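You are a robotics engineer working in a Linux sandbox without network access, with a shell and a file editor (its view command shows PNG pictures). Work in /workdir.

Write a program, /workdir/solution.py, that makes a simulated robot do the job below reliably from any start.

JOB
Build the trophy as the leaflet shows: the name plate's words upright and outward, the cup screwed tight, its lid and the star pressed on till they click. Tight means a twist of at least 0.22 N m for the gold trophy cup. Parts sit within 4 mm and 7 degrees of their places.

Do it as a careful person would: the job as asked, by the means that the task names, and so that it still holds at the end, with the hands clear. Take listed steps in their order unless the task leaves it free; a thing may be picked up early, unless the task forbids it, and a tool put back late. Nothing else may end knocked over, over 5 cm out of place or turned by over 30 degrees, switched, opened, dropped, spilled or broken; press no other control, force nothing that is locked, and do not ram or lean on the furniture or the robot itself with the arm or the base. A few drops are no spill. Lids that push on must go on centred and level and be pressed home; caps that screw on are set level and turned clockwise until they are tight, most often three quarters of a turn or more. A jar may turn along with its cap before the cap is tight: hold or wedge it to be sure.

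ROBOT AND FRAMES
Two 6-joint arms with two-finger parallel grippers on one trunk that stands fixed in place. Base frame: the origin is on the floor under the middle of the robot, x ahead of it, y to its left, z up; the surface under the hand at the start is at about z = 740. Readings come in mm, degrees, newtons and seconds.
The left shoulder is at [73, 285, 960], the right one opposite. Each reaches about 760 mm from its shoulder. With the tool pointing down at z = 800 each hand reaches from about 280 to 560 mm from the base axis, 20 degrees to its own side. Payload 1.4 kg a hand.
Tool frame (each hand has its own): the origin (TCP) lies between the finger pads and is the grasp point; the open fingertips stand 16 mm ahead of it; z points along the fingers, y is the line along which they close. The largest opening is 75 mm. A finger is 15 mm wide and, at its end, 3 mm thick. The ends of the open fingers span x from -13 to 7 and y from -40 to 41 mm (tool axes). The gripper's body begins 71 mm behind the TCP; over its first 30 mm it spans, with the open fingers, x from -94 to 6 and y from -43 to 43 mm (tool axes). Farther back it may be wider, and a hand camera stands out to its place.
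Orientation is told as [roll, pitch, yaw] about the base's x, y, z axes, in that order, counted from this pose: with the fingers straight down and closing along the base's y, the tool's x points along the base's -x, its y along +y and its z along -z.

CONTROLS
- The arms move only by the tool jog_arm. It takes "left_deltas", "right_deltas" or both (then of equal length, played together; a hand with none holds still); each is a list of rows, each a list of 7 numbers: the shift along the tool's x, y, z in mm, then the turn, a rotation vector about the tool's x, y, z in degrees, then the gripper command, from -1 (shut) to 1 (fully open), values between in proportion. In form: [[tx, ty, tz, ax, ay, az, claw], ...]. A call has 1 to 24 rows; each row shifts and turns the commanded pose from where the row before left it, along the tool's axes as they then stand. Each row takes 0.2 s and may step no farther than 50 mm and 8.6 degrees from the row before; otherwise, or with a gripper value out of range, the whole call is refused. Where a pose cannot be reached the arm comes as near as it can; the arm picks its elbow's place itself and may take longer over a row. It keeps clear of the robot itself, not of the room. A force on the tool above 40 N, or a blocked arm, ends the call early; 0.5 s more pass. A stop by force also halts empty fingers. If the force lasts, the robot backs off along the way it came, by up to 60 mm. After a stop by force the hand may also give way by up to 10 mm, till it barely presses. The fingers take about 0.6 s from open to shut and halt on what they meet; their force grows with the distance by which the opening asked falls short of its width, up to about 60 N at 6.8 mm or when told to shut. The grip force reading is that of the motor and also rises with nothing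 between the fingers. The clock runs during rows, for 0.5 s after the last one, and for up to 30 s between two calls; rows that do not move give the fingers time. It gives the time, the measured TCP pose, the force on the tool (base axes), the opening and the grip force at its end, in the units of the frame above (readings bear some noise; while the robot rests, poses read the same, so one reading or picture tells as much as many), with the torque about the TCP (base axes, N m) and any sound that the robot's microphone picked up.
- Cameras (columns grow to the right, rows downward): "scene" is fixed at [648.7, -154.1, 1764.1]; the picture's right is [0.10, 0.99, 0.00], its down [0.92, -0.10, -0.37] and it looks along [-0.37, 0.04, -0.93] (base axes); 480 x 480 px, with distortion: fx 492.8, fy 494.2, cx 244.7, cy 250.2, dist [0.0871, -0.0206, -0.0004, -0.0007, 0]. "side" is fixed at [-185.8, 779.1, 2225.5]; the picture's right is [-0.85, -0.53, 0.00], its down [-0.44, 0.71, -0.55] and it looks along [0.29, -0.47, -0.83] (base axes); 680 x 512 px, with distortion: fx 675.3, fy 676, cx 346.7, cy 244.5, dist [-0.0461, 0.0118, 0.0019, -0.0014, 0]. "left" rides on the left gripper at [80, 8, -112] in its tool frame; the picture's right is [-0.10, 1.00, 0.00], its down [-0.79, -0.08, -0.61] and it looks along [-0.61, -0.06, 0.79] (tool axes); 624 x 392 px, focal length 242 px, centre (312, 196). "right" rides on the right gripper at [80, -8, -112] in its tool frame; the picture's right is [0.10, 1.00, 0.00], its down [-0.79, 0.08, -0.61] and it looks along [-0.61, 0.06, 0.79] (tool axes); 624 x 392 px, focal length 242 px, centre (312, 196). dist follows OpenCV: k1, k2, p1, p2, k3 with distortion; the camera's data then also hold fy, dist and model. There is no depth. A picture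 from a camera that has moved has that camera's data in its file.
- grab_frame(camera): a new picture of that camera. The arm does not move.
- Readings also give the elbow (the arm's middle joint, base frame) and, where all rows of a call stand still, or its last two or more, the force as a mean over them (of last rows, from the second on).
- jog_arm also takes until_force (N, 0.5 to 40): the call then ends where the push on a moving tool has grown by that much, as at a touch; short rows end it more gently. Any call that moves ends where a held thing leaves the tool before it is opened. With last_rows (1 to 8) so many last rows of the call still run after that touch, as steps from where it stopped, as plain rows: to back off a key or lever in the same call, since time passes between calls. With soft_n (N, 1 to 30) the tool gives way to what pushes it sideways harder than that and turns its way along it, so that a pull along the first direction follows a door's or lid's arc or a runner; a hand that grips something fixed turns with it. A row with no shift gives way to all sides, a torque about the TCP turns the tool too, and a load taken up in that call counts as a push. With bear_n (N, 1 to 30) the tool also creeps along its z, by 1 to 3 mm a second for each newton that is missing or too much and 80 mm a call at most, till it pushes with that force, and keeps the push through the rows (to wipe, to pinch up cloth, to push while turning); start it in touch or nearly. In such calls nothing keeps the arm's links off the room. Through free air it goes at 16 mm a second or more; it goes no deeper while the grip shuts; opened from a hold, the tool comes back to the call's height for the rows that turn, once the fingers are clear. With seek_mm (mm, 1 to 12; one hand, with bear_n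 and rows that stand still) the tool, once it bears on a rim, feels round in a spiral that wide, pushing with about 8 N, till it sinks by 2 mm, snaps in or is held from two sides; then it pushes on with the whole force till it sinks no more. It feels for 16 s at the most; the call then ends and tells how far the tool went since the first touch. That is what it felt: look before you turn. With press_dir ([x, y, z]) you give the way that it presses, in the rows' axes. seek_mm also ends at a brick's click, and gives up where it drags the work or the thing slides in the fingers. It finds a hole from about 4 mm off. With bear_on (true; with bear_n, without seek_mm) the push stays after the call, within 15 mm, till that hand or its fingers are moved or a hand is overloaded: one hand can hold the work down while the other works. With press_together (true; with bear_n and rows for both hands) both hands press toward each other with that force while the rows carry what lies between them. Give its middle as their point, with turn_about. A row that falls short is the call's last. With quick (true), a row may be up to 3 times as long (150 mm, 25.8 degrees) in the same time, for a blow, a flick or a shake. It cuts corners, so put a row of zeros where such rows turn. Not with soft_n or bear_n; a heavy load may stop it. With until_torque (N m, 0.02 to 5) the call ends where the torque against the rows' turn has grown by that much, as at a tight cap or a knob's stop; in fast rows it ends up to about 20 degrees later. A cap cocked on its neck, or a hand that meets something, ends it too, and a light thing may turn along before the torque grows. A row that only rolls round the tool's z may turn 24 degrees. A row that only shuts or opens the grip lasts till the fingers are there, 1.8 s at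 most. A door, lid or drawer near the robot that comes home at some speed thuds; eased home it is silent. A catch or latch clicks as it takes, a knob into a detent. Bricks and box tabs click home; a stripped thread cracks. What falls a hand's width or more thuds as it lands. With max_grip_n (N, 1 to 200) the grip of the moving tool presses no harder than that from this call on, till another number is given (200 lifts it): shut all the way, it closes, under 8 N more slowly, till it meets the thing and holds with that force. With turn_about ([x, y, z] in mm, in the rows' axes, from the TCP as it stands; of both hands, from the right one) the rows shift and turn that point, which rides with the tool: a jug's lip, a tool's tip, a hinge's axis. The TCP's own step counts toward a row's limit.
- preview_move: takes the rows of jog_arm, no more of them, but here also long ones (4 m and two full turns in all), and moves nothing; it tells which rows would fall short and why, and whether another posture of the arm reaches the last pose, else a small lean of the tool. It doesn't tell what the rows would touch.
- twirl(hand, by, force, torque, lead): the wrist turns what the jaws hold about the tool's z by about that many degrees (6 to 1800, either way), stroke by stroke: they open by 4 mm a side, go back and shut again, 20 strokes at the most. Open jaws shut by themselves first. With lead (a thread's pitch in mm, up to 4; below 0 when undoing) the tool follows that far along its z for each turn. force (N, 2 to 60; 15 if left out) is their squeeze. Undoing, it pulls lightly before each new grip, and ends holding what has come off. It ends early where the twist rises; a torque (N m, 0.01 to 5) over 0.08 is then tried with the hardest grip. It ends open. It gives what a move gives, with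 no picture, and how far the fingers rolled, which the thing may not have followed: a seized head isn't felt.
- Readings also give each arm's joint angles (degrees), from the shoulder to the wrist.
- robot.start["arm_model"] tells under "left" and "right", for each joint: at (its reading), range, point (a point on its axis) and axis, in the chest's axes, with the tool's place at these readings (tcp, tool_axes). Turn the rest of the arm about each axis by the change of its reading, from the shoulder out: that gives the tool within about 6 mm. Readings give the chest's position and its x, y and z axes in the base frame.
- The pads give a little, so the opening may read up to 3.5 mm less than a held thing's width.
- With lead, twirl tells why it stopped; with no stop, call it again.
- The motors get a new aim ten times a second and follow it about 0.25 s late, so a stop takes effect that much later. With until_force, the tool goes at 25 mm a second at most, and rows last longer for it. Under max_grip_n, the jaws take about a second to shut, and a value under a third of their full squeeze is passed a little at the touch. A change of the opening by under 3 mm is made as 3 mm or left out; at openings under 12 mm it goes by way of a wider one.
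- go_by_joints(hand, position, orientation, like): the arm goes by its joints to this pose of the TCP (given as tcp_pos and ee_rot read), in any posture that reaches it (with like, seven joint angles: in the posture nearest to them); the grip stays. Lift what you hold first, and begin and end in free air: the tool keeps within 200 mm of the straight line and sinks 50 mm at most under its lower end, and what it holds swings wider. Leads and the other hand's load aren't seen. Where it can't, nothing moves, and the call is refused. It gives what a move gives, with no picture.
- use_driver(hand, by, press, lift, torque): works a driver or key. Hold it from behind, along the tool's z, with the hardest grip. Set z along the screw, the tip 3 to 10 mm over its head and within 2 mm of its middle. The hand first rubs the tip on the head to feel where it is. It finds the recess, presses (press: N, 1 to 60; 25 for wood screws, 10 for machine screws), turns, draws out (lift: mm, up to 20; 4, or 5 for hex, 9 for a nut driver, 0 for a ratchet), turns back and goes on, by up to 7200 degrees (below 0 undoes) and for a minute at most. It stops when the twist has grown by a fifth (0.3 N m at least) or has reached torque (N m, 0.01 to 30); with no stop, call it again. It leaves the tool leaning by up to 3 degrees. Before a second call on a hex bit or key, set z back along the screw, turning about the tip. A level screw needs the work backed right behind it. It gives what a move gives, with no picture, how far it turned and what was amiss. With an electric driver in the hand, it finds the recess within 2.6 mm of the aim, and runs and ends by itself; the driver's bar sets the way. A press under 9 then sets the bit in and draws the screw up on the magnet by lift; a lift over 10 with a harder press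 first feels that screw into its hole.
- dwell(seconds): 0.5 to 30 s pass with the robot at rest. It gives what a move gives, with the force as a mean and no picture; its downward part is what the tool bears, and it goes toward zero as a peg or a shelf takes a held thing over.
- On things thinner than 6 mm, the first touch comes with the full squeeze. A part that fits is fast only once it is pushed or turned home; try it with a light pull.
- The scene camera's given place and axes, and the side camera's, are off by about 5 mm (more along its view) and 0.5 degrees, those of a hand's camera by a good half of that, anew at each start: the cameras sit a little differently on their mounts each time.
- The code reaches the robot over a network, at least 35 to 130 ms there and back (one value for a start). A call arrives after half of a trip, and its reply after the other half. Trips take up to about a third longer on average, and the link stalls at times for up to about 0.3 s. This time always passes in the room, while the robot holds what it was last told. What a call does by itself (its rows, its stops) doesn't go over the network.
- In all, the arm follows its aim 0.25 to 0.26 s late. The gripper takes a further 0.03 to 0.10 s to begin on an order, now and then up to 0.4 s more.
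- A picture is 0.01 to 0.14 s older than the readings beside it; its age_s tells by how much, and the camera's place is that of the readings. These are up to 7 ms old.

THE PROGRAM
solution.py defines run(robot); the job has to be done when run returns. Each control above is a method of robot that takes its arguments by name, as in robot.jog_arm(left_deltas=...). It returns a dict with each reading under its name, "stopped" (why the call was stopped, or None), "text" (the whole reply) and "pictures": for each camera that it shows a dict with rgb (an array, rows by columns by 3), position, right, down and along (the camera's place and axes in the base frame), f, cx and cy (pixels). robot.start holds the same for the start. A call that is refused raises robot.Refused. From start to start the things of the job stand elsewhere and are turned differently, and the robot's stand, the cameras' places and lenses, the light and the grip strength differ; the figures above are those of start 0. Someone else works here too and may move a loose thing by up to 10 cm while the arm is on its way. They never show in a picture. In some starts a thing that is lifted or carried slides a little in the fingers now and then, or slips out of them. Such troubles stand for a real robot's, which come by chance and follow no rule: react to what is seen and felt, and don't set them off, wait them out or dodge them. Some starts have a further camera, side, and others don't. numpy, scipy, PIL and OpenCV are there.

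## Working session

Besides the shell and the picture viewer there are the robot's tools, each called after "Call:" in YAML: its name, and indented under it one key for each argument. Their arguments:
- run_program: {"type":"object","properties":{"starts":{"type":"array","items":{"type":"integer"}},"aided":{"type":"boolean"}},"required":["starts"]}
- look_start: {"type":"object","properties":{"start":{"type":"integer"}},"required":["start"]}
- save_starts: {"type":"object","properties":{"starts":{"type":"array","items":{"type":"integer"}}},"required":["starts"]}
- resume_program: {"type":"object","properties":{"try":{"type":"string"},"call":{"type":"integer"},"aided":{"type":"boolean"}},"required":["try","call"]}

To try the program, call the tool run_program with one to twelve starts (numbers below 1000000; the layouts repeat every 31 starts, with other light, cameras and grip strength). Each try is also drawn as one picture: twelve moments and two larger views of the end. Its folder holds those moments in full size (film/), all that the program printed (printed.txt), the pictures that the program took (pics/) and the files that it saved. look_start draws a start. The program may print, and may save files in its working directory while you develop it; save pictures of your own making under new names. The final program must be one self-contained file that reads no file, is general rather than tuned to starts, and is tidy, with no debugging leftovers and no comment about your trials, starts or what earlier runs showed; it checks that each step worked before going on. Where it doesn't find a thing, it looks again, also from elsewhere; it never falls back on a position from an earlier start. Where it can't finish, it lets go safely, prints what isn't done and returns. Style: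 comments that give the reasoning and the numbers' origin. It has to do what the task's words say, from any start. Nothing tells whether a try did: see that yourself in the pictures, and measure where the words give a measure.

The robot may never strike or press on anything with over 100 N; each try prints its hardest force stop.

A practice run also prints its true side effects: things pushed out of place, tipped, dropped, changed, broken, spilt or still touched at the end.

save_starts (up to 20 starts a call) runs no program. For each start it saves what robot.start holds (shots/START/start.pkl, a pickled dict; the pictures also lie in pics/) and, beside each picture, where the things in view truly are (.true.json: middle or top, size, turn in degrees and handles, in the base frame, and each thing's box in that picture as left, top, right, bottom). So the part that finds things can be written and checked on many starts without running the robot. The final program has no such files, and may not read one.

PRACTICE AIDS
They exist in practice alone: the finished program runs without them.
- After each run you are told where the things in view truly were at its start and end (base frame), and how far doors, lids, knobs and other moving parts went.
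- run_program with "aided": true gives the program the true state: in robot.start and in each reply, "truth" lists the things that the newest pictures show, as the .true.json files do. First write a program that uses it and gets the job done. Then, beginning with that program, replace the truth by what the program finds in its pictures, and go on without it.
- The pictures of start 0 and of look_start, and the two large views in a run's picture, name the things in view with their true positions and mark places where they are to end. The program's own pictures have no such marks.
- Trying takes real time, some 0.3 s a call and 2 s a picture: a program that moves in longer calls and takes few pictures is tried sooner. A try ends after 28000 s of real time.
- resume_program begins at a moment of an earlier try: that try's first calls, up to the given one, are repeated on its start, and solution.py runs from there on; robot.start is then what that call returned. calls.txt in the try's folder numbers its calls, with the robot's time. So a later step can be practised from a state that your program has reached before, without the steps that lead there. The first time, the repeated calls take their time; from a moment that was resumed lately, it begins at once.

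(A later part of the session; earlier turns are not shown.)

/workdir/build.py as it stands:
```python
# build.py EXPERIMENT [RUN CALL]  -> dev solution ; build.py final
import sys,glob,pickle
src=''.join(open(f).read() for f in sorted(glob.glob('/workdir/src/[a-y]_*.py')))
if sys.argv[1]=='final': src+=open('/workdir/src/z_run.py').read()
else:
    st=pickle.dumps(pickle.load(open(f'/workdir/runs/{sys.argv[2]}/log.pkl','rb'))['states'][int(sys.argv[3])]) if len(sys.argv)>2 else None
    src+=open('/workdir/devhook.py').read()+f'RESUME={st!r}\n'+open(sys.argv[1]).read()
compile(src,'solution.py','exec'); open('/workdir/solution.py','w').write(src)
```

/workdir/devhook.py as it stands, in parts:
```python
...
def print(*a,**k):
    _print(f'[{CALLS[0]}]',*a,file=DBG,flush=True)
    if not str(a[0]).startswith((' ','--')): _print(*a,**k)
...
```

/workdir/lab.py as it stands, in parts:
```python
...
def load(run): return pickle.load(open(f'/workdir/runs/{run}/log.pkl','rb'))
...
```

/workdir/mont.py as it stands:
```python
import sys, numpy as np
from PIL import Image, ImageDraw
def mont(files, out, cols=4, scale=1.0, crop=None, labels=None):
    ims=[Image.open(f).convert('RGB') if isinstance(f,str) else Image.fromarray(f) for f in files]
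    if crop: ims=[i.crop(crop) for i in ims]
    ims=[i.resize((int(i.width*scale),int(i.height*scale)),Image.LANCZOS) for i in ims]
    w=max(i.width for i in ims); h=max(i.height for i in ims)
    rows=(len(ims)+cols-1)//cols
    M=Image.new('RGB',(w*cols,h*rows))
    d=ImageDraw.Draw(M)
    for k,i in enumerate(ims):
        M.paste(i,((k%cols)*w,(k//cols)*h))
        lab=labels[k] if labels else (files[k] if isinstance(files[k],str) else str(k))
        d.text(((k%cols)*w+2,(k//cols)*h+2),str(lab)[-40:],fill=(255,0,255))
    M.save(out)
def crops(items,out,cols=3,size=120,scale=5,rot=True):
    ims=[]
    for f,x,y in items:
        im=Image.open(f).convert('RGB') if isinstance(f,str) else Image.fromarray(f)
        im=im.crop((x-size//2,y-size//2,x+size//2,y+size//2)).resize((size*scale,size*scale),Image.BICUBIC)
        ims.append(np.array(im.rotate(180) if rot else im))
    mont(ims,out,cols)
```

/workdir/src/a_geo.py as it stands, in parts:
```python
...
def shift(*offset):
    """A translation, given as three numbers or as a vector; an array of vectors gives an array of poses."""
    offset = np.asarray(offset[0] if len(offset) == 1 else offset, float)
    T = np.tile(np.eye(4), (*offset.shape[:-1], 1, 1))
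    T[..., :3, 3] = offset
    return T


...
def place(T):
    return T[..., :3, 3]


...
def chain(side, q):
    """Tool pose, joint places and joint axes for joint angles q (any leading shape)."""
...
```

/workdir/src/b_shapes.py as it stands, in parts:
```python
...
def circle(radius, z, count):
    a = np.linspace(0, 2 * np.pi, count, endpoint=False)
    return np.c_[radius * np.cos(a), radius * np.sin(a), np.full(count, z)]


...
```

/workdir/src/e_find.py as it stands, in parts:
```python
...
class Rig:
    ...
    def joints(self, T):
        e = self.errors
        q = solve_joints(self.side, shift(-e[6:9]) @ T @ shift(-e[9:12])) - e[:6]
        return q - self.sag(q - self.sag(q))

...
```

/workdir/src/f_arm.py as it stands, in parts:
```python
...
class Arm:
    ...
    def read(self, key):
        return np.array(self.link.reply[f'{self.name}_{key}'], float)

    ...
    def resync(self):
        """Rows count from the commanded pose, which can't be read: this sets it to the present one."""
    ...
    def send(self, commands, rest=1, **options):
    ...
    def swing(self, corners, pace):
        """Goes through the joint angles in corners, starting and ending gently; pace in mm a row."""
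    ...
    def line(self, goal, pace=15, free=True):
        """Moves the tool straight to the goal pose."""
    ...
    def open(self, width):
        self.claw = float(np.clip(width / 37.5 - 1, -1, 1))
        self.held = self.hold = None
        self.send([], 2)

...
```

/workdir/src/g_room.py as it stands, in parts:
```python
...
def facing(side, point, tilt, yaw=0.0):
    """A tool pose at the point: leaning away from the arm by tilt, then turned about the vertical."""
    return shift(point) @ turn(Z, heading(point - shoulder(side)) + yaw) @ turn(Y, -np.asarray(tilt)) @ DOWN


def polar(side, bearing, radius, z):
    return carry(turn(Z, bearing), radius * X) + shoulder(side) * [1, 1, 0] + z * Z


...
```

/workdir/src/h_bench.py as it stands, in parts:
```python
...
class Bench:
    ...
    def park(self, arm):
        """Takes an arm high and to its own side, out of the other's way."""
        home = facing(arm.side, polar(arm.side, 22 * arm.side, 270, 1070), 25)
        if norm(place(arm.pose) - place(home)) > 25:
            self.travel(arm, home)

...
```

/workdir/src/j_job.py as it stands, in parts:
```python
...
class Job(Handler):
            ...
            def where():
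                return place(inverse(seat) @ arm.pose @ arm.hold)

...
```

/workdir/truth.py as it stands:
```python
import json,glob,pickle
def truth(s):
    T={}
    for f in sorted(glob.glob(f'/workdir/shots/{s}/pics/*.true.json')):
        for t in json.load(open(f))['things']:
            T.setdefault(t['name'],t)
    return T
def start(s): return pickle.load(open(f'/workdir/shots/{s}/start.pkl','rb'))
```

```bash
cd /workdir; cat src/j_job.py; cat lab.py; cat tmp/mv.py tmp/fr.py
```

```text
# ---------------------------------------------------------------------------------------------
# The job.
# ---------------------------------------------------------------------------------------------

def all_ways(spots, rest=np.eye(4)):
    """Poses on these spots, in every heading."""
    return (shift(spots)[:, None] @ turn(Z, ANY_WAY) @ rest).reshape(-1, 4, 4)


class Job(Handler):
    def site_prices(self, spots):
        """How ill each spot suits the building: cup, lid and star need an upright tool high over it."""
        prices = []
        for arm in self.arms:
            radius = norm((spots - shoulder(arm.side))[:, :2], axis=1)
            far = sum(norm((place(T) - shoulder(arm.side))[:2]) > 570 for name, T in self.poses.items() if name in ROUND)
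            prices.append(((radius - 285) / 35) ** 2 + 0.7 * far)
        return np.min(prices, 0)

    def move(self, name, targets, prices=0.0):
        plan = self.plan(name, targets, prices)
        if plan is None:
            raise Trouble(f'there is no way to move the {name}')
        print('  move', name, plan.arm.name, round(plan.cost, 1), place(plan.target), heading(plan.target[:3, 0]), angle(plan.tool[:3, 2], -Z))  #DBG
        self.fetch(name, plan)
        self.set_down(plan.arm, plan.target)

    def plate_plan(self):
        return self.plan('plate', self.poses['base'][None] @ SEATS['plate'], rises=(0, 45), skip=('base',))

    def site_for_plate(self):
        """A pose for the base in which the plate can be brought to its holder, if possible on a good site."""
        here = self.poses['base']
        spots, spare = self.free_spots('base', 66)
        prices = np.minimum(self.site_prices(spots), 18) + (np.maximum(90 - spare, 0) / 30) ** 2
        try:
            for patience in range(20):
                self.note('base', None)
                wish = self.plan('plate', all_ways(spots, SEATS['plate']), np.repeat(prices, len(ANY_WAY)), (0, 45))
                if wish is None:
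                    break
                site = wish.target @ inverse(SEATS['plate'])
                self.note('base', site)
                fitting = self.plate_plan()
                self.note('base', here)
                moving = self.plan('base', site @ turn(Z, ANY_WAY))
                if fitting and moving and fitting.cost < wish.cost + 2 and moving.cost < 4 + patience:
                    return site
                prices[norm(spots - place(site), axis=1) < 70] += 5
        finally:
            self.note('base', here)
        raise Trouble('the plate is out of reach')

    def turn_base_for_plate(self):
        site = self.site_for_plate()
        for _ in range(2):
            self.move('base', site @ turn(Z, ANY_WAY), 30 * (ANY_WAY > 0))
            if norm(rotvec(site @ inverse(self.poses['base']))) < 10:
                break

    # --- Feeling a part in ---------------------------------------------------------------------

    def lead(self, arm, pose, pace=3):
        """Moves the held part straight toward that pose, which it may not get to."""
        arm.line(pose @ inverse(arm.hold), pace, free=False)

    def present(self, arm, pose):
        """Brings the held part's underside as exactly as can be to that pose, in free air."""
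        arm.settle(pose @ inverse(arm.hold), place(arm.hold))

    def insert_plate(self):
        plan = self.plate_plan()
        arm = plan.arm
        self.fetch('plate', plan)
        self.travel(arm, shift(45 * Z) @ self.poses['base'] @ SEATS['plate'] @ inverse(arm.hold))
        mark('hover')  #DBG
        seat = self.locate(arm, 'base') @ SEATS['plate']
        self.present(arm, seat @ shift(0, -5, 29))
        for aside in (0, 0, 1, -1, 2, -2):
            seat = self.locate(arm, 'base') @ SEATS['plate']

            def where():
                return place(inverse(seat) @ arm.pose @ arm.hold)

            # The block's face stands 5 mm higher than the rails: the plate's lower edge, leading by
            # two degrees, is leant against it there and then slides down it into the slot.
            self.present(arm, seat @ shift(aside, -4, 22.5) @ turn(X, 2))
            print('    before', where())  #DBG
            self.lead(arm, seat @ shift(aside, 2.5, 22.5) @ turn(X, 2), 2)
            face = where()[1] + 0.7
            print('    leant', where(), arm.force)  #DBG
            self.lead(arm, seat @ shift(aside, face, 15) @ turn(X, 1), 2)
            print('    down', where(), arm.force); tr(self, 'plate', 'base')  #DBG
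            if where()[2] < 17.5:
                break
            self.present(arm, seat @ shift(0, -5, 29))
        else:
            raise Trouble('the plate does not go into its holder')
        self.lead(arm, seat @ shift(*where()[:2], 0))
        print('    home', where(), arm.force); tr(self, 'plate', 'base')  #DBG
        self.release(arm, self.top('base'))

    def release(self, arm, top):
        """Lets go of the held part on the trophy, and checks where it has come to sit."""
        name = arm.held
        self.let_go(arm, top)
        self.inspect(arm, name)
        self.built.append(name)
        self.note('base', self.poses['base'])

    def inspect(self, arm, name):
        view, model = self.observe(arm), MODELS[name]
        whole = copy.copy(view)
        whole.cover = view.cover + model.moved(self.poses['base'] @ SEATS[name])
        base = self.sight(whole, 'base')
        seat = (self.poses['base'] if base is None else base) @ SEATS[name]
        fit = view.fit(model, seat, (0.7, 0.7, 4, 0.5, 0.5, 0.5), 6, self.model('base').moved(seat @ inverse(SEATS[name])))
        print('    inspect', name, round(fit.support, 2), round(merit(view, model, fit), 2), place(inverse(seat) @ fit.pose)); tr(self, name, 'base')  #DBG

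    def find_hole(self, arm, entry, depth):
        """Taps the held part down lightly here and there round the entry pose, till it sinks in."""
        def tap(aim):
            self.present(arm, shift(*aim, 5) @ entry)
            before = place(arm.pose @ arm.hold) - place(entry)  #DBG
            self.lead(arm, shift(*aim, level - depth) @ entry, 2.5)
            print('    tap', aim, before, place(arm.pose @ arm.hold) - place(entry), arm.force)  #DBG
            return place(arm.pose @ arm.hold) - place(entry)

        # A first tap beside the hole tells the height at which the part is stopped.
        level = 0.0
        level = tap(5 * arm.pose[:2, 1])[2]
        grid = np.moveaxis(np.mgrid[-5:5.01:0.25, -5:5.01:0.25], 0, -1)
        odds = (1 + (norm(grid, axis=2) / 2) ** 2) ** -2
        for _ in range(20):
            touch = tap(grid[np.unravel_index(cv2.GaussianBlur(odds, (0, 0), 2).argmax(), odds.shape)])
            if touch[2] < level - 2.3:
                return shift(*touch[:2], level) @ entry
            level = max(level, touch[2] - 0.5)
            odds *= 1 - 0.65 * np.exp(-(norm(grid - touch[:2], axis=2) / 1.1) ** 2)
        raise Trouble(f'the {arm.held} does not go in')

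    def bring(self, name, height, lean):
        """Fetches a round part, by way of a nearer spot if need be, and holds it over the trophy."""
        for _ in range(3):
            entries = all_ways(place(self.poses['base'])[None] + height * Z)
            plan = self.plan(name, entries, rises=(0, 25, -10), skip=('base', 'rod'), lean=lean)
            if plan:
                break
            self.relay(name)
        else:
            raise Trouble(f'the {name} cannot be brought to the trophy')
        arm = plan.arm
        print('  bring', name, arm.name, round(plan.cost, 1), angle(plan.tool[:3, 2], -Z))  #DBG
        self.fetch(name, plan)
        self.travel(arm, shift(25 * Z) @ plan.target @ inverse(arm.hold))
        base = self.locate(arm, 'base')
        self.present(arm, at(carry(base, (height + 10) * Z), plan.target))
        return arm, at(carry(self.locate(arm, 'base'), height * Z), plan.target)

    def relay(self, name):
        """Moves a part to where the arm at the trophy has it at hand."""
        near = min(self.arms, key=lambda arm: norm(place(self.poses['base']) - shoulder(arm.side)))
        spots, spare = self.free_spots(name, 32)
        prices = ((norm((spots - shoulder(near.side))[:, :2], axis=1) - 400) / 50) ** 2 + (np.maximum(80 - spare, 0) / 20) ** 2
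        self.move(name, all_ways(spots), np.repeat(prices, len(ANY_WAY)))

    def thread(self, name):
        arm, entry = self.bring(name, ROD_TIP, 25)
        mark('over ' + name)  #DBG
        if name != 'column':
            entry = self.find_hole(arm, entry, 5)
        # Down the rod to the seat, or till the rod's tip is 8 mm from the palm.
        tool = entry @ inverse(arm.hold)
        way = min(ROD_TIP - SEATS[name][2, 3], (carry(inverse(tool), place(entry))[2] + 63) / -tool[2, 2])
        if name == 'column':
            self.lead(arm, shift((14 - way) * Z) @ entry, 8)
            entry = at(carry(self.locate(arm, 'base'), ROD_TIP * Z), entry)
            self.present(arm, shift((12 - way) * Z) @ entry)
        self.lead(arm, shift(-way * Z) @ entry, 6)
        print('    lowered', way, place(arm.pose @ arm.hold) - place(entry), arm.force)  #DBG
        self.release(arm, self.top('base'))
import pickle,sys,glob,time,os
for f in sorted(glob.glob('/workdir/src/[a-y]_*.py')): exec(compile(open(f).read(),f,'exec'))
from mont import mont,crops
from truth import truth,start
np.set_printoptions(precision=2,suppress=True,linewidth=170)
PAL=np.array([[0,90,0],[200,200,200],[255,200,0],[255,0,0],[0,0,255],[0,0,0]],np.uint8)
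def tcp(r,h): return shift(r[h+'_tcp_pos'])@twist(Rotation.from_euler('xyz',r[h+'_ee_rot'],degrees=True).as_rotvec(degrees=True))@DOWN
def overlay(view,items,scale=3,crop=None,gamma=.8):
    im=cv2.resize((255*(view.rgb/255)**gamma).astype(np.uint8),None,fx=scale,fy=scale,interpolation=cv2.INTER_CUBIC)
    for model,T in items:
        E=view.contour(model,T,view.cover)
        if not len(E): continue
        for u,w in zip((view.pixels(carry(T,E[:,:3]))+.5)*scale-.5,E[:,6]):
            x,y=int(round(u[0])),int(round(u[1])); im[max(y-(scale>3),0):y+1,max(x-(scale>3),0):x+1]=(255,0,255) if w>.6 else (0,255,255)
    if crop is not None:
        x,y,r=crop; x=np.clip(x,0,view.size[0]); y=np.clip(y,0,view.size[1]); im=np.pad(im,((r*scale,)*2,(r*scale,)*2,(0,0)))[int(y)*scale:(int(y)+2*r)*scale,int(x)*scale:(int(x)+2*r)*scale]
    return np.ascontiguousarray(im)
def load(run): return pickle.load(open(f'/workdir/runs/{run}/log.pkl','rb'))
SIDE={'left':1,'right':-1}
TN={'trophy base':'base','parts stand':'rack','white marble drum':'drum','gold column dish':'dish','blue column':'column','silver column top':'top','gold cup stem':'stem','gold trophy cup':'cup','gold cup lid':'lid','red star':'star','silver name plate':'plate'}
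def logview(e,rig=None,hue=None):
    h=e['hand']; v=View(e['g']['pictures'][h],hue); v.reading=solve_joints(SIDE[h],tcp(e['r'],h)); v.opening=e['r'][h+'_opening']; v.pose=tcp(e['r'],h)@MOUNTS[SIDE[h]]
    if rig is not None:
        v.pose=rig.camera(v.reading); v.cover=(fingers(v.opening,1)+PALM).moved(v.pose@inverse(rig.mount)); v.paint(v.cover,v.labels,colour=UNSEEN)
    return v
def compare(poses,T):
    A=[];B=[];N=[]
    for n,t in T.items():
        if TN.get(n) in poses:
            k=TN[n]; m=MODELS['stand' if k=='rack' else k].middle; A.append(carry(poses[k],m)[:2]); B.append(t['centre'][:2]); N.append((k,t))
    A=np.array(A);B=np.array(B); a,b=A-A.mean(0),B-B.mean(0); th=np.degrees(np.arctan2((a[:,0]*b[:,1]-a[:,1]*b[:,0]).sum(),(a*b).sum())); e=a@turn(Z,th)[:2,:2].T-b
    print('  frame',A.mean(0)-B.mean(0),round(th,2),'missing',set(KIT)-set(poses),' '.join(f"{k}:{norm(x):.1f}"+(f"/{wrap(heading(poses[k][:3,0])+th-t['yaw']):.0f}" if k in SYMMETRY else '') for (k,t),x in zip(N,e)))
def offline(D,pick):
    L=[e for e in D['log'] if e['hand'] in SIDE]; sv={}; sc=View(D['start']['pictures']['scene']); marks=sc.on_level(small_blobs(sc),TABLE+12)
    for h in SIDE:
        es=pick([e for e in L if e['hand']==h]); rig=Rig(SIDE[h]); vs=[logview(e) for e in es]; hue=np.median([v.table_hue for v in vs],0); rig.hue=hue
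        rig.measure_mount(vs[:5]); sv[rig]=[logview(e,rig,hue) for e in es]; align_roughly(rig,sv[rig],marks); print(h,len(es),len(marks),place(rig.mount),rig.errors)
    t=time.time(); poses=identify([v.posed(rig.camera(v.reading)) for rig in sv for v in sv[rig]],KIT); print('identify',time.time()-t)
    T={t['name']:t for t in D['start']['truth']}
    for e in D['log']: T.update({t['name']:t for t in e['g']['truth']})
    compare(poses,T); t=time.time(); pics=calibrate(sv,poses); print('calibrate',time.time()-t,sum(len(p[2]) for p in pics)); compare(poses,T)
    for rig in sv: print(rig.errors)
    return sv,poses,pics
def getcal(s):
    cal,poses=pickle.load(open(f'/workdir/tmp/cal{s}.pkl','rb')); rigs={}
    for s,e,m,hue in cal: r=Rig(s); r.errors[:len(e)]=e; r.mount,r.hue=m,hue; rigs[s]=r
    return rigs,poses
class FakeRobot:
    class Refused(Exception): pass
    def __init__(s,start): s.start=start
def fake(s):
    """Job with true poses for layout s, both arms parked, table = generous"""
    b=Job(FakeRobot(start(s))); T={TN[k]:v for k,v in truth(s).items() if k in TN}
    for k,t in T.items():
        if k=='plate': continue
        P=shift(*t['centre'][:2],TABLE)@turn(Z,t['yaw'])
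        b.enter({k:P@STAR_LYING if k=='star' else P})
    for a in b.arms:
        H=facing(a.side, polar(a.side, 22*a.side, 270, 1070), 25); a.link.reply=dict(a.link.reply); b.link.reply[a.name+'_tcp_pos']=place(H); b.link.reply[a.name+'_ee_rot']=Rotation.from_matrix((H@inverse(DOWN))[:3,:3]).as_euler('xyz',degrees=True)
    st=start(s); vs=[View(st['pictures']['scene'])]*2
    b.room.chart(vs)
    return b,T
def saved(run,call=None):
    D=load(run); st=D['states'][call] if call else D['end']; s=int(run.split('start')[1]); b=Job(FakeRobot(start(s%31)))
    b.built=list(st['built']); b.room.walls,b.room.boards,b.room.table=st['maps']
    for a,d in zip(b.arms,st['arms']):
        d=dict(d); a.rig.errors=d.pop('errors'); a.rig.mount=d.pop('mount'); a.__dict__.update(d)
        H=chain(a.side,a.command)[0]; b.link.reply=dict(b.link.reply); b.link.reply[a.name+'_tcp_pos']=place(H); b.link.reply[a.name+'_ee_rot']=Rotation.from_matrix((H@inverse(DOWN))[:3,:3]).as_euler('xyz',degrees=True)
    for n,p in st['poses'].items(): b.note(n,p)
    return b,D
def chartim(b,k=3):
    r=b.room; im=np.zeros((110,180,3),np.uint8); im[...,1]=np.clip(r.table*.5+80*(r.table>0),0,255); im[...,0]=200*(r.walls<0); im[...,2]=255*(r.boards<0)
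    im=cv2.resize(im,None,fx=k,fy=k,interpolation=cv2.INTER_NEAREST)
    for n,ps in r.posts.items():
        for x,y,rad,top in ps: cv2.circle(im,(int((y+905)/10*k),int((x+5)/10*k)),int(rad/10*k),(255,255,255),1)
    for s in (1,-1): cv2.circle(im,(int((300*s+905)/10*k),6*k),30*k,(128,128,128),1)
    return im[:90*k,10*k:170*k].copy()
def lview(b,e):
    """View of a log entry, posed by the run's final calibration"""
    arm=next(a for a in b.arms if a.name==e['cam']); v=View(e['g']['pictures'][e['cam']],arm.table_hue); v.reading=e['q']; v.pose=arm.rig.camera(e['q'])
    v.cover=(fingers(e['r'][arm.name+'_opening'],1)+PALM).moved(v.pose@inverse(arm.rig.mount)); v.paint(v.cover,v.labels,colour=UNSEEN); v.tool=v.pose@inverse(arm.rig.mount); v.arm=arm
    return v
def hands(D): return [e for e in D['log'] if e['cam']!='scene']
exec(open('/workdir/lab.py').read())
D=load(sys.argv[1])
for m in D['moves']:
    if int(sys.argv[2])<=m['call']<=int(sys.argv[3]): print(m['call'],m['who'][:5],int(m['free']),len(m['path']),'q',m['q'][1:4].round(),'d',(m['path'][-1]-m['q0']).round(1),'e',(m['q']-m['path'][-1]).round(2),'b',m['bias'].round(1),m['err'].round(1))
exec(open('/workdir/lab.py').read())
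def gtorque(side,q):
    tool,places,axes=chain(side,q)
    pts=[(places[1]+places[2])/2,(places[2]+places[3])/2,places[3],place(tool@shift(-44,0,-90))]; w=[12,10,6,10]; first=[1,2,2,5]
    return np.array([sum(wk*np.cross(axes[j],p-places[j])@-Z for p,wk,f in zip(pts,w,first) if j<=f) for j in range(6)])/1000
rows=[]
for run in sys.argv[1:]:
    D=load(run)
    for m in D['moves']:
        if not m['free'] or m['held']=='base' or m['trim'].any(): continue
        side=SIDE[m['arm']]; path=np.vstack([m['q0'],m['path']]); tq=gtorque(side,m['q'])
        last=path[0]; way=np.zeros(6)
        for q in path[1:]:
            mv=abs(q-last)>.1; way=np.where(mv,np.sign(q-last),way); last=np.where(mv,q,last)
        for j in range(6):
            d=m['q'][j]-m['q0'][j]
            if way[j] and abs(d)>.2: rows.append((run,side,j,way[j],tq[j],m['cmd'][j]-m['motors'][j],abs(d),len(m['path']),m['who']))
pickle.dump(rows,open('tmp/fr.pkl','wb'))
im=np.full((900,1500,3),255,np.uint8); cols=[(255,0,0),(0,150,0),(0,0,255),(200,120,0),(150,0,200),(0,160,160)]
for j in range(6):
    R=[r for r in rows if r[2]==j]; mx=max(max(abs(r[4]) for r in R),.01); ox,oy=500*(j%3),450*(j//3)
    for y in (-2,-1,0,1,2): cv2.line(im,(ox,oy+225-y*100),(ox+490,oy+225-y*100),(200,200,200))
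    cv2.line(im,(ox+150,oy),(ox+150,oy+450),(200,200,200)); cv2.putText(im,f'j{j+1} max {mx:.1f}',(ox+5,oy+20),0,.6,(0,0,0))
    for r in R:
        c=cols[(sys.argv[1:].index(r[0])*2+(r[1]>0))%6]; x=r[4]/mx*(330 if j in(1,2,3) else 140) if j else np.log(r[6])*40
        cv2.circle(im,(int(ox+150+x),int(oy+225-r[5]*100)),3 if r[6]>2 else 2,c,-1 if r[3]>0 else 1)
cv2.imwrite('tmp/m.png',im[...,::-1])
```

```bash
cd /workdir; cat > x4.py <<'E'
def experiment(b):
    rng=np.random.default_rng(1); R=[]
    for a in b.arms: a.resync(); a.open(75)
    for a in b.arms: b.park(a)
    a=b.arms[0]
    for radius,z,tilt in ((240,1000,0),(420,1050,30),(560,1100,55),(660,1100,70)):
        q0=a.rig.joints(facing(1,polar(1,-8,radius,z),tilt)); a.swing([q0],30)
        for k in range(45):
            d=rng.uniform(-1,1,6)*rng.choice([1,2,4])*(rng.random(6)>.25); d=np.where(abs(a.command+d-q0)>5,-d,d)
            n=rng.choice([1,2,4]); c0,m0=a.command.copy(),a.motors
            a.send(list(np.linspace(c0,c0+d,n+1)[1:]),rest=k%2); m1=a.motors; m2=None
            if k%3==0: a.send([],4); m2=a.motors
            R.append(dict(radius=radius,c0=c0,c1=a.command.copy(),m0=m0,m1=m1,m2=m2,n=n,rest=k%2,F=a.force,T=a.read('torque')))
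    pickle.dump(R,open('fr.pkl','wb'))
E
python build.py x4.py
```

```text
(no output)
```

Call:
run_program:
  starts: [0,3,4,8]

```text
start 0: the program ran to its end; ended at 304 s after 250 calls; force stops 0; side effects: none; picture: runs/032_start0/film.png
truly, at the start (base frame, mm): trophy base middle [336.0, -165.0, 824.0], turned -98.0 degrees; silver name plate middle [467.0, 98.0, 763.0], turned -94.0 degrees; white marble drum middle [492.0, -93.0, 749.0], turned -76.0 degrees; gold column dish middle [357.0, -427.0, 746.0], turned -138.0 degrees; blue column middle [388.0, -14.0, 775.0], turned -54.0 degrees; silver column top middle [494.0, -198.0, 748.0], turned 39.0 degrees; gold cup stem middle [370.0, 119.0, 754.0], turned 31.0 degrees; gold trophy cup middle [231.0, -478.0, 769.0], turned -164.0 degrees; gold cup lid middle [263.0, -345.0, 755.0], turned -144.0 degrees; red star middle [226.0, 285.0, 746.0], turned -9.0 degrees; parts stand middle [466.0, 73.0, 747.0], turned -94.0 degrees; leaflet middle [663.0, -20.0, 873.0], turned -90.0 degrees
truly, at the end (base frame, mm): trophy base middle [336.0, -165.0, 824.0], turned -98.0 degrees; silver name plate middle [467.0, 98.0, 763.0], turned -94.0 degrees; white marble drum middle [492.0, -93.0, 749.0], turned -76.0 degrees; gold column dish middle [357.0, -427.0, 746.0], turned -138.0 degrees; blue column middle [388.0, -14.0, 775.0], turned -54.0 degrees; silver column top middle [494.0, -198.0, 748.0], turned 39.0 degrees; gold cup stem middle [370.0, 119.0, 754.0], turned 31.0 degrees; gold trophy cup middle [231.0, -478.0, 769.0], turned -164.0 degrees; gold cup lid middle [263.0, -345.0, 755.0], turned -144.0 degrees; red star middle [226.0, 285.0, 746.0], turned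 -9.0 degrees; stock carton middle [710.0, 420.0, 785.0], turned -97.0 degrees; leaflet middle [663.0, -20.0, 873.0], turned -90.0 degrees

start 3: the program ran to its end; ended at 299 s after 250 calls; force stops 0; side effects: none; picture: runs/032_start3/film.png
truly, at the start (base frame, mm): trophy base middle [511.0, 77.0, 824.0], turned 71.0 degrees; silver name plate middle [656.0, 66.0, 763.0], turned -67.0 degrees; white marble drum middle [535.0, -41.0, 749.0], turned 146.0 degrees; gold column dish middle [569.0, -242.0, 746.0], turned -12.0 degrees; blue column middle [426.0, 220.0, 775.0], turned 158.0 degrees; silver column top middle [546.0, -432.0, 748.0], turned -72.0 degrees; gold cup stem middle [417.0, 288.0, 754.0], turned 175.0 degrees; gold trophy cup middle [409.0, -118.0, 769.0], turned 80.0 degrees; gold cup lid middle [653.0, -246.0, 755.0], turned 17.0 degrees; red star middle [501.0, 229.0, 746.0], turned -135.0 degrees
truly, at the end (base frame, mm): trophy base middle [511.0, 77.0, 824.0], turned 71.0 degrees; silver name plate middle [656.0, 66.0, 763.0], turned -67.0 degrees; white marble drum middle [535.0, -41.0, 749.0], turned 146.0 degrees; gold column dish middle [569.0, -242.0, 746.0], turned -12.0 degrees; blue column middle [426.0, 220.0, 775.0], turned 158.0 degrees; silver column top middle [546.0, -432.0, 748.0], turned -72.0 degrees; gold cup stem middle [417.0, 288.0, 754.0], turned 175.0 degrees; gold trophy cup middle [409.0, -118.0, 769.0], turned 80.0 degrees; gold cup lid middle [653.0, -246.0, 755.0], turned 17.0 degrees; red star middle [501.0, 229.0, 746.0], turned -135.0 degrees; leaflet middle [844.0, 61.0, 873.0], turned -85.0 degrees

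start 4: the program ran to its end; ended at 311 s after 250 calls; force stops 0; side effects: none; picture: runs/032_start4/film.png
truly, at the start (base frame, mm): trophy base middle [280.0, -112.0, 824.0], turned -68.0 degrees; silver name plate middle [452.0, 154.0, 763.0], turned -88.0 degrees; white marble drum middle [384.0, 172.0, 749.0], turned 93.0 degrees; gold column dish middle [462.0, -328.0, 746.0], turned -117.0 degrees; blue column middle [265.0, 433.0, 775.0], turned 2.0 degrees; silver column top middle [451.0, -88.0, 748.0], turned 149.0 degrees; gold cup stem middle [216.0, 178.0, 754.0], turned -50.0 degrees; gold trophy cup middle [401.0, -167.0, 769.0], turned -88.0 degrees; gold cup lid middle [330.0, 5.0, 755.0], turned 27.0 degrees; red star middle [468.0, 3.0, 746.0], turned 60.0 degrees; parts stand middle [454.0, 129.0, 747.0], turned -88.0 degrees; leaflet middle [646.0, -21.0, 873.0], turned -88.0 degrees
truly, at the end (base frame, mm): trophy base middle [280.0, -112.0, 824.0], turned -68.0 degrees; silver name plate middle [452.0, 154.0, 763.0], turned -88.0 degrees; white marble drum middle [384.0, 172.0, 749.0], turned 93.0 degrees; gold column dish middle [462.0, -328.0, 746.0], turned -117.0 degrees; blue column middle [265.0, 433.0, 775.0], turned 2.0 degrees; silver column top middle [451.0, -88.0, 748.0], turned 149.0 degrees; gold cup stem middle [216.0, 178.0, 754.0], turned -50.0 degrees; gold trophy cup middle [401.0, -167.0, 769.0], turned -88.0 degrees; gold cup lid middle [330.0, 5.0, 755.0], turned 27.0 degrees; red star middle [468.0, 3.0, 746.0], turned 60.0 degrees; leaflet middle [646.0, -21.0, 873.0], turned -88.0 degrees

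start 8: the program ran to its end; ended at 319 s after 250 calls; force stops 0; side effects: none; picture: runs/032_start8/film.png
truly, at the start (base frame, mm): trophy base middle [316.0, -122.0, 824.0], turned 13.0 degrees; silver name plate middle [580.0, 2.0, 763.0], turned -71.0 degrees; white marble drum middle [336.0, 79.0, 749.0], turned 4.0 degrees; gold column dish middle [489.0, -349.0, 746.0], turned -119.0 degrees; blue column middle [456.0, 321.0, 775.0], turned 109.0 degrees; silver column top middle [361.0, -422.0, 748.0], turned -136.0 degrees; gold cup stem middle [448.0, -67.0, 754.0], turned 97.0 degrees; gold trophy cup middle [464.0, -247.0, 769.0], turned 40.0 degrees; gold cup lid middle [614.0, -383.0, 755.0], turned -8.0 degrees; red star middle [567.0, -265.0, 746.0], turned -158.0 degrees; parts stand middle [589.0, -21.0, 747.0], turned -71.0 degrees
truly, at the end (base frame, mm): trophy base middle [316.0, -122.0, 824.0], turned 13.0 degrees; silver name plate middle [580.0, 2.0, 763.0], turned -71.0 degrees; white marble drum middle [336.0, 79.0, 749.0], turned 4.0 degrees; gold column dish middle [489.0, -349.0, 746.0], turned -119.0 degrees; blue column middle [456.0, 321.0, 775.0], turned 109.0 degrees; silver column top middle [361.0, -422.0, 748.0], turned -136.0 degrees; gold cup stem middle [448.0, -67.0, 754.0], turned 97.0 degrees; gold trophy cup middle [464.0, -247.0, 769.0], turned 40.0 degrees; gold cup lid middle [614.0, -383.0, 755.0], turned -8.0 degrees; red star middle [567.0, -265.0, 746.0], turned -158.0 degrees; stock carton middle [810.0, 420.0, 785.0], turned -97.0 degrees
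```

```bash
cd /workdir; export OMP_NUM_THREADS=1 OPENBLAS_NUM_THREADS=1; cat > tmp/fr2.py <<'E'
exec(open('/workdir/lab.py').read())
def gtorque(side,q):
    tool,places,axes=chain(side,q)
    pts=[(places[1]+places[2])/2,(places[2]+places[3])/2,places[3],place(tool@shift(-44,0,-90))]; w=[12,10,6,10]; first=[1,2,2,5]
    return np.array([sum(wk*np.cross(axes[j],p-places[j])@-Z for p,wk,f in zip(pts,w,first) if j<=f) for j in range(6)])/1000
RR={s:pickle.load(open(f'runs/032_start{s}/fr.pkl','rb')) for s in (0,3,4,8)}
if __name__=='__main__':
  for rad in (240,420,560,660):
    R0=[r for r in RR[0] if r['radius']==rad]; print(rad,'q',R0[0]['m0'].round(),'tau',gtorque(1,R0[0]['m0']))
    for j in range(6):
        out=[]
        for s,R in RR.items():
            R=[r for r in R if r['radius']==rad]
            lag=np.array([r['c1'][j]-r['m1'][j] for r in R]); d=np.array([r['m1'][j]-r['m0'][j] for r in R]); dc=np.array([r['c1'][j]-r['c0'][j] for r in R])
            p,n=lag[(d>.15)&(dc>0)],lag[(d<-.15)&(dc<0)]
            out.append(f'{p.mean():5.2f}~{p.std():.2f} {n.mean():5.2f}~{n.std():.2f}')
        print('  j',j+1,' | '.join(out))
  for rest in (0,1):
    cr=np.array([r['m2']-r['m1'] for R in RR.values() for r in R if r['m2'] is not None and r['rest']==rest]); print('creep',rest,abs(cr).mean(0),abs(cr).max(0))
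  im=np.full((1000,1500,3),255,np.uint8); cols=[(255,0,0),(0,150,0),(0,0,255),(200,120,0)]
  for j in range(6):
    ox,oy=500*(j%3)+250,500*(j//3)+250
    for y in (-2,-1,0,1,2): cv2.line(im,(ox-240,oy-y*100),(ox+240,oy-y*100),(200,200,200))
    for x in range(-4,5): cv2.line(im,(ox+55*x,oy-240),(ox+55*x,oy+240),(220,220,220))
    for k,rad in enumerate((240,420,560,660)):
      for r in RR[0]+RR[3]:
        if r['radius']==rad: cv2.circle(im,(int(ox+55*(r['c1'][j]-r['m0'][j])),int(oy-100*(r['c1'][j]-r['m1'][j]))),r['n']//2+2,cols[k],-1 if r['c1'][j]!=r['c0'][j] else 1)
  cv2.imwrite('tmp/m.png',im[...,::-1])
E
python tmp/fr2.py
```

```text
240 q [ 8.  3. 97. 81. 89.  0.] tau [0.   5.7  5.28 0.   0.01 0.  ]
  j 1  0.19~0.11 -0.27~0.18 |  0.15~0.09 -0.28~0.11 |  0.26~0.07 -0.18~0.18 |  0.15~0.16 -0.26~0.10
  j 2  0.46~0.13 -0.67~0.16 |  0.55~0.11 -0.66~0.09 |  0.63~0.17 -0.65~0.17 |  0.46~0.20 -0.77~0.11
  j 3  0.21~0.24 -0.73~0.12 |  0.35~0.15 -0.64~0.18 |  0.13~0.19 -0.75~0.15 |  0.49~0.15 -0.44~0.13
  j 4  0.60~0.21 -0.37~0.14 |  0.75~0.12 -0.51~0.15 |  0.57~0.23 -0.22~0.22 |  0.41~0.19 -0.48~0.14
  j 5  0.62~0.11 -0.49~0.18 |  0.41~0.07 -0.36~0.19 |  0.41~0.13 -0.41~0.11 |  0.56~0.12 -0.49~0.17
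  j 6  0.25~0.26 -0.29~0.08 |  0.34~0.10 -0.54~0.21 |  0.37~0.10 -0.31~0.14 |  0.33~0.13 -0.42~0.16
420 q [ 8. 16. 72. 61. 90.  0.] tau [ 0.    8.17  5.87  0.78  0.   -0.  ]
  j 1  0.23~0.11 -0.30~0.09 |  0.13~0.07 -0.26~0.12 |  0.17~0.09 -0.21~0.08 |  0.28~0.10 -0.34~0.09
  j 2  0.70~0.22 -0.70~0.22 |  0.70~0.21 -0.74~0.19 |  0.95~0.12 -0.78~0.19 |  0.50~0.19 -1.03~0.18
  j 3  0.06~0.39 -0.61~0.33 |  0.31~0.21 -0.51~0.26 | -0.13~0.27 -0.71~0.27 |  0.60~0.17 -0.09~0.27
  j 4  0.62~0.28 -0.13~0.36 |  0.39~0.27 -0.42~0.24 |  0.68~0.21 -0.09~0.24 |  0.37~0.28 -0.55~0.27
  j 5  0.47~0.16 -0.42~0.21 |  0.43~0.13 -0.44~0.22 |  0.39~0.18 -0.41~0.11 |  0.50~0.15 -0.46~0.16
  j 6  0.29~0.12 -0.30~0.11 |  0.41~0.15 -0.48~0.22 |  0.39~0.12 -0.31~0.13 |  0.45~0.13 -0.24~0.16
560 q [ 8. 29. 53. 40. 90. -0.] tau [ 0.   10.32  6.21  1.27  0.    0.  ]
  j 1  0.30~0.09 -0.19~0.16 |  0.15~0.09 -0.24~0.08 |  0.16~0.08 -0.20~0.08 |  0.23~0.13 -0.22~0.06
  j 2  0.57~0.34 -1.00~0.38 |  0.80~0.28 -0.93~0.21 |  1.10~0.32 -0.89~0.22 |  0.51~0.34 -1.73~0.25
  j 3  0.29~0.40 -0.13~0.36 |  0.08~0.32 -0.24~0.40 | -0.43~0.41 -0.73~0.49 |  0.77~0.55  0.52~0.36
  j 4  0.41~0.45 -0.30~0.46 |  0.33~0.51 -0.49~0.45 |  0.64~0.44 -0.05~0.34 |  0.01~0.32 -0.68~0.30
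  j 5  0.60~0.29 -0.52~0.17 |  0.49~0.15 -0.33~0.20 |  0.49~0.14 -0.44~0.18 |  0.60~0.11 -0.36~0.16
  j 6  0.32~0.07 -0.26~0.11 |  0.48~0.11 -0.58~0.09 |  0.44~0.15 -0.21~0.12 |  0.51~0.15 -0.29~0.14
660 q [ 8. 45. 39. 25. 90.  0.] tau [ 0.   12.37  6.4   1.42  0.    0.  ]
  j 1  0.25~0.12 -0.27~0.09 |  0.16~0.10 -0.28~0.08 |  0.21~0.10 -0.18~0.13 |  0.33~0.10 -0.18~0.14
  j 2  1.08~0.30 -0.60~0.47 |  0.43~0.58 -1.13~0.47 |  1.09~0.48 -1.09~0.45 | -0.07~0.62 -1.55~0.42
  j 3 -0.25~0.70 -0.67~0.61 |  0.54~0.39  0.48~0.49 | -0.63~0.93 -0.14~0.53 |  0.85~0.61  1.32~0.85
  j 4  0.75~0.39 -0.14~0.32 | -0.00~0.50 -0.49~0.33 |  0.55~0.58 -0.23~0.61 | -0.23~0.72 -0.72~0.43
  j 5  0.52~0.33 -0.32~0.26 |  0.40~0.14 -0.41~0.13 |  0.35~0.25 -0.35~0.32 |  0.62~0.22 -0.18~0.26
  j 6  0.28~0.13 -0.41~0.17 |  0.47~0.14 -0.44~0.10 |  0.50~0.13 -0.30~0.15 |  0.50~0.10 -0.41~0.13
creep 0 [0.03 0.05 0.09 0.07 0.04 0.03] [0.13 0.24 0.48 0.52 0.21 0.17]
creep 1 [0.02 0.03 0.07 0.05 0.03 0.01] [0.16 0.22 0.33 0.28 0.14 0.11]
```

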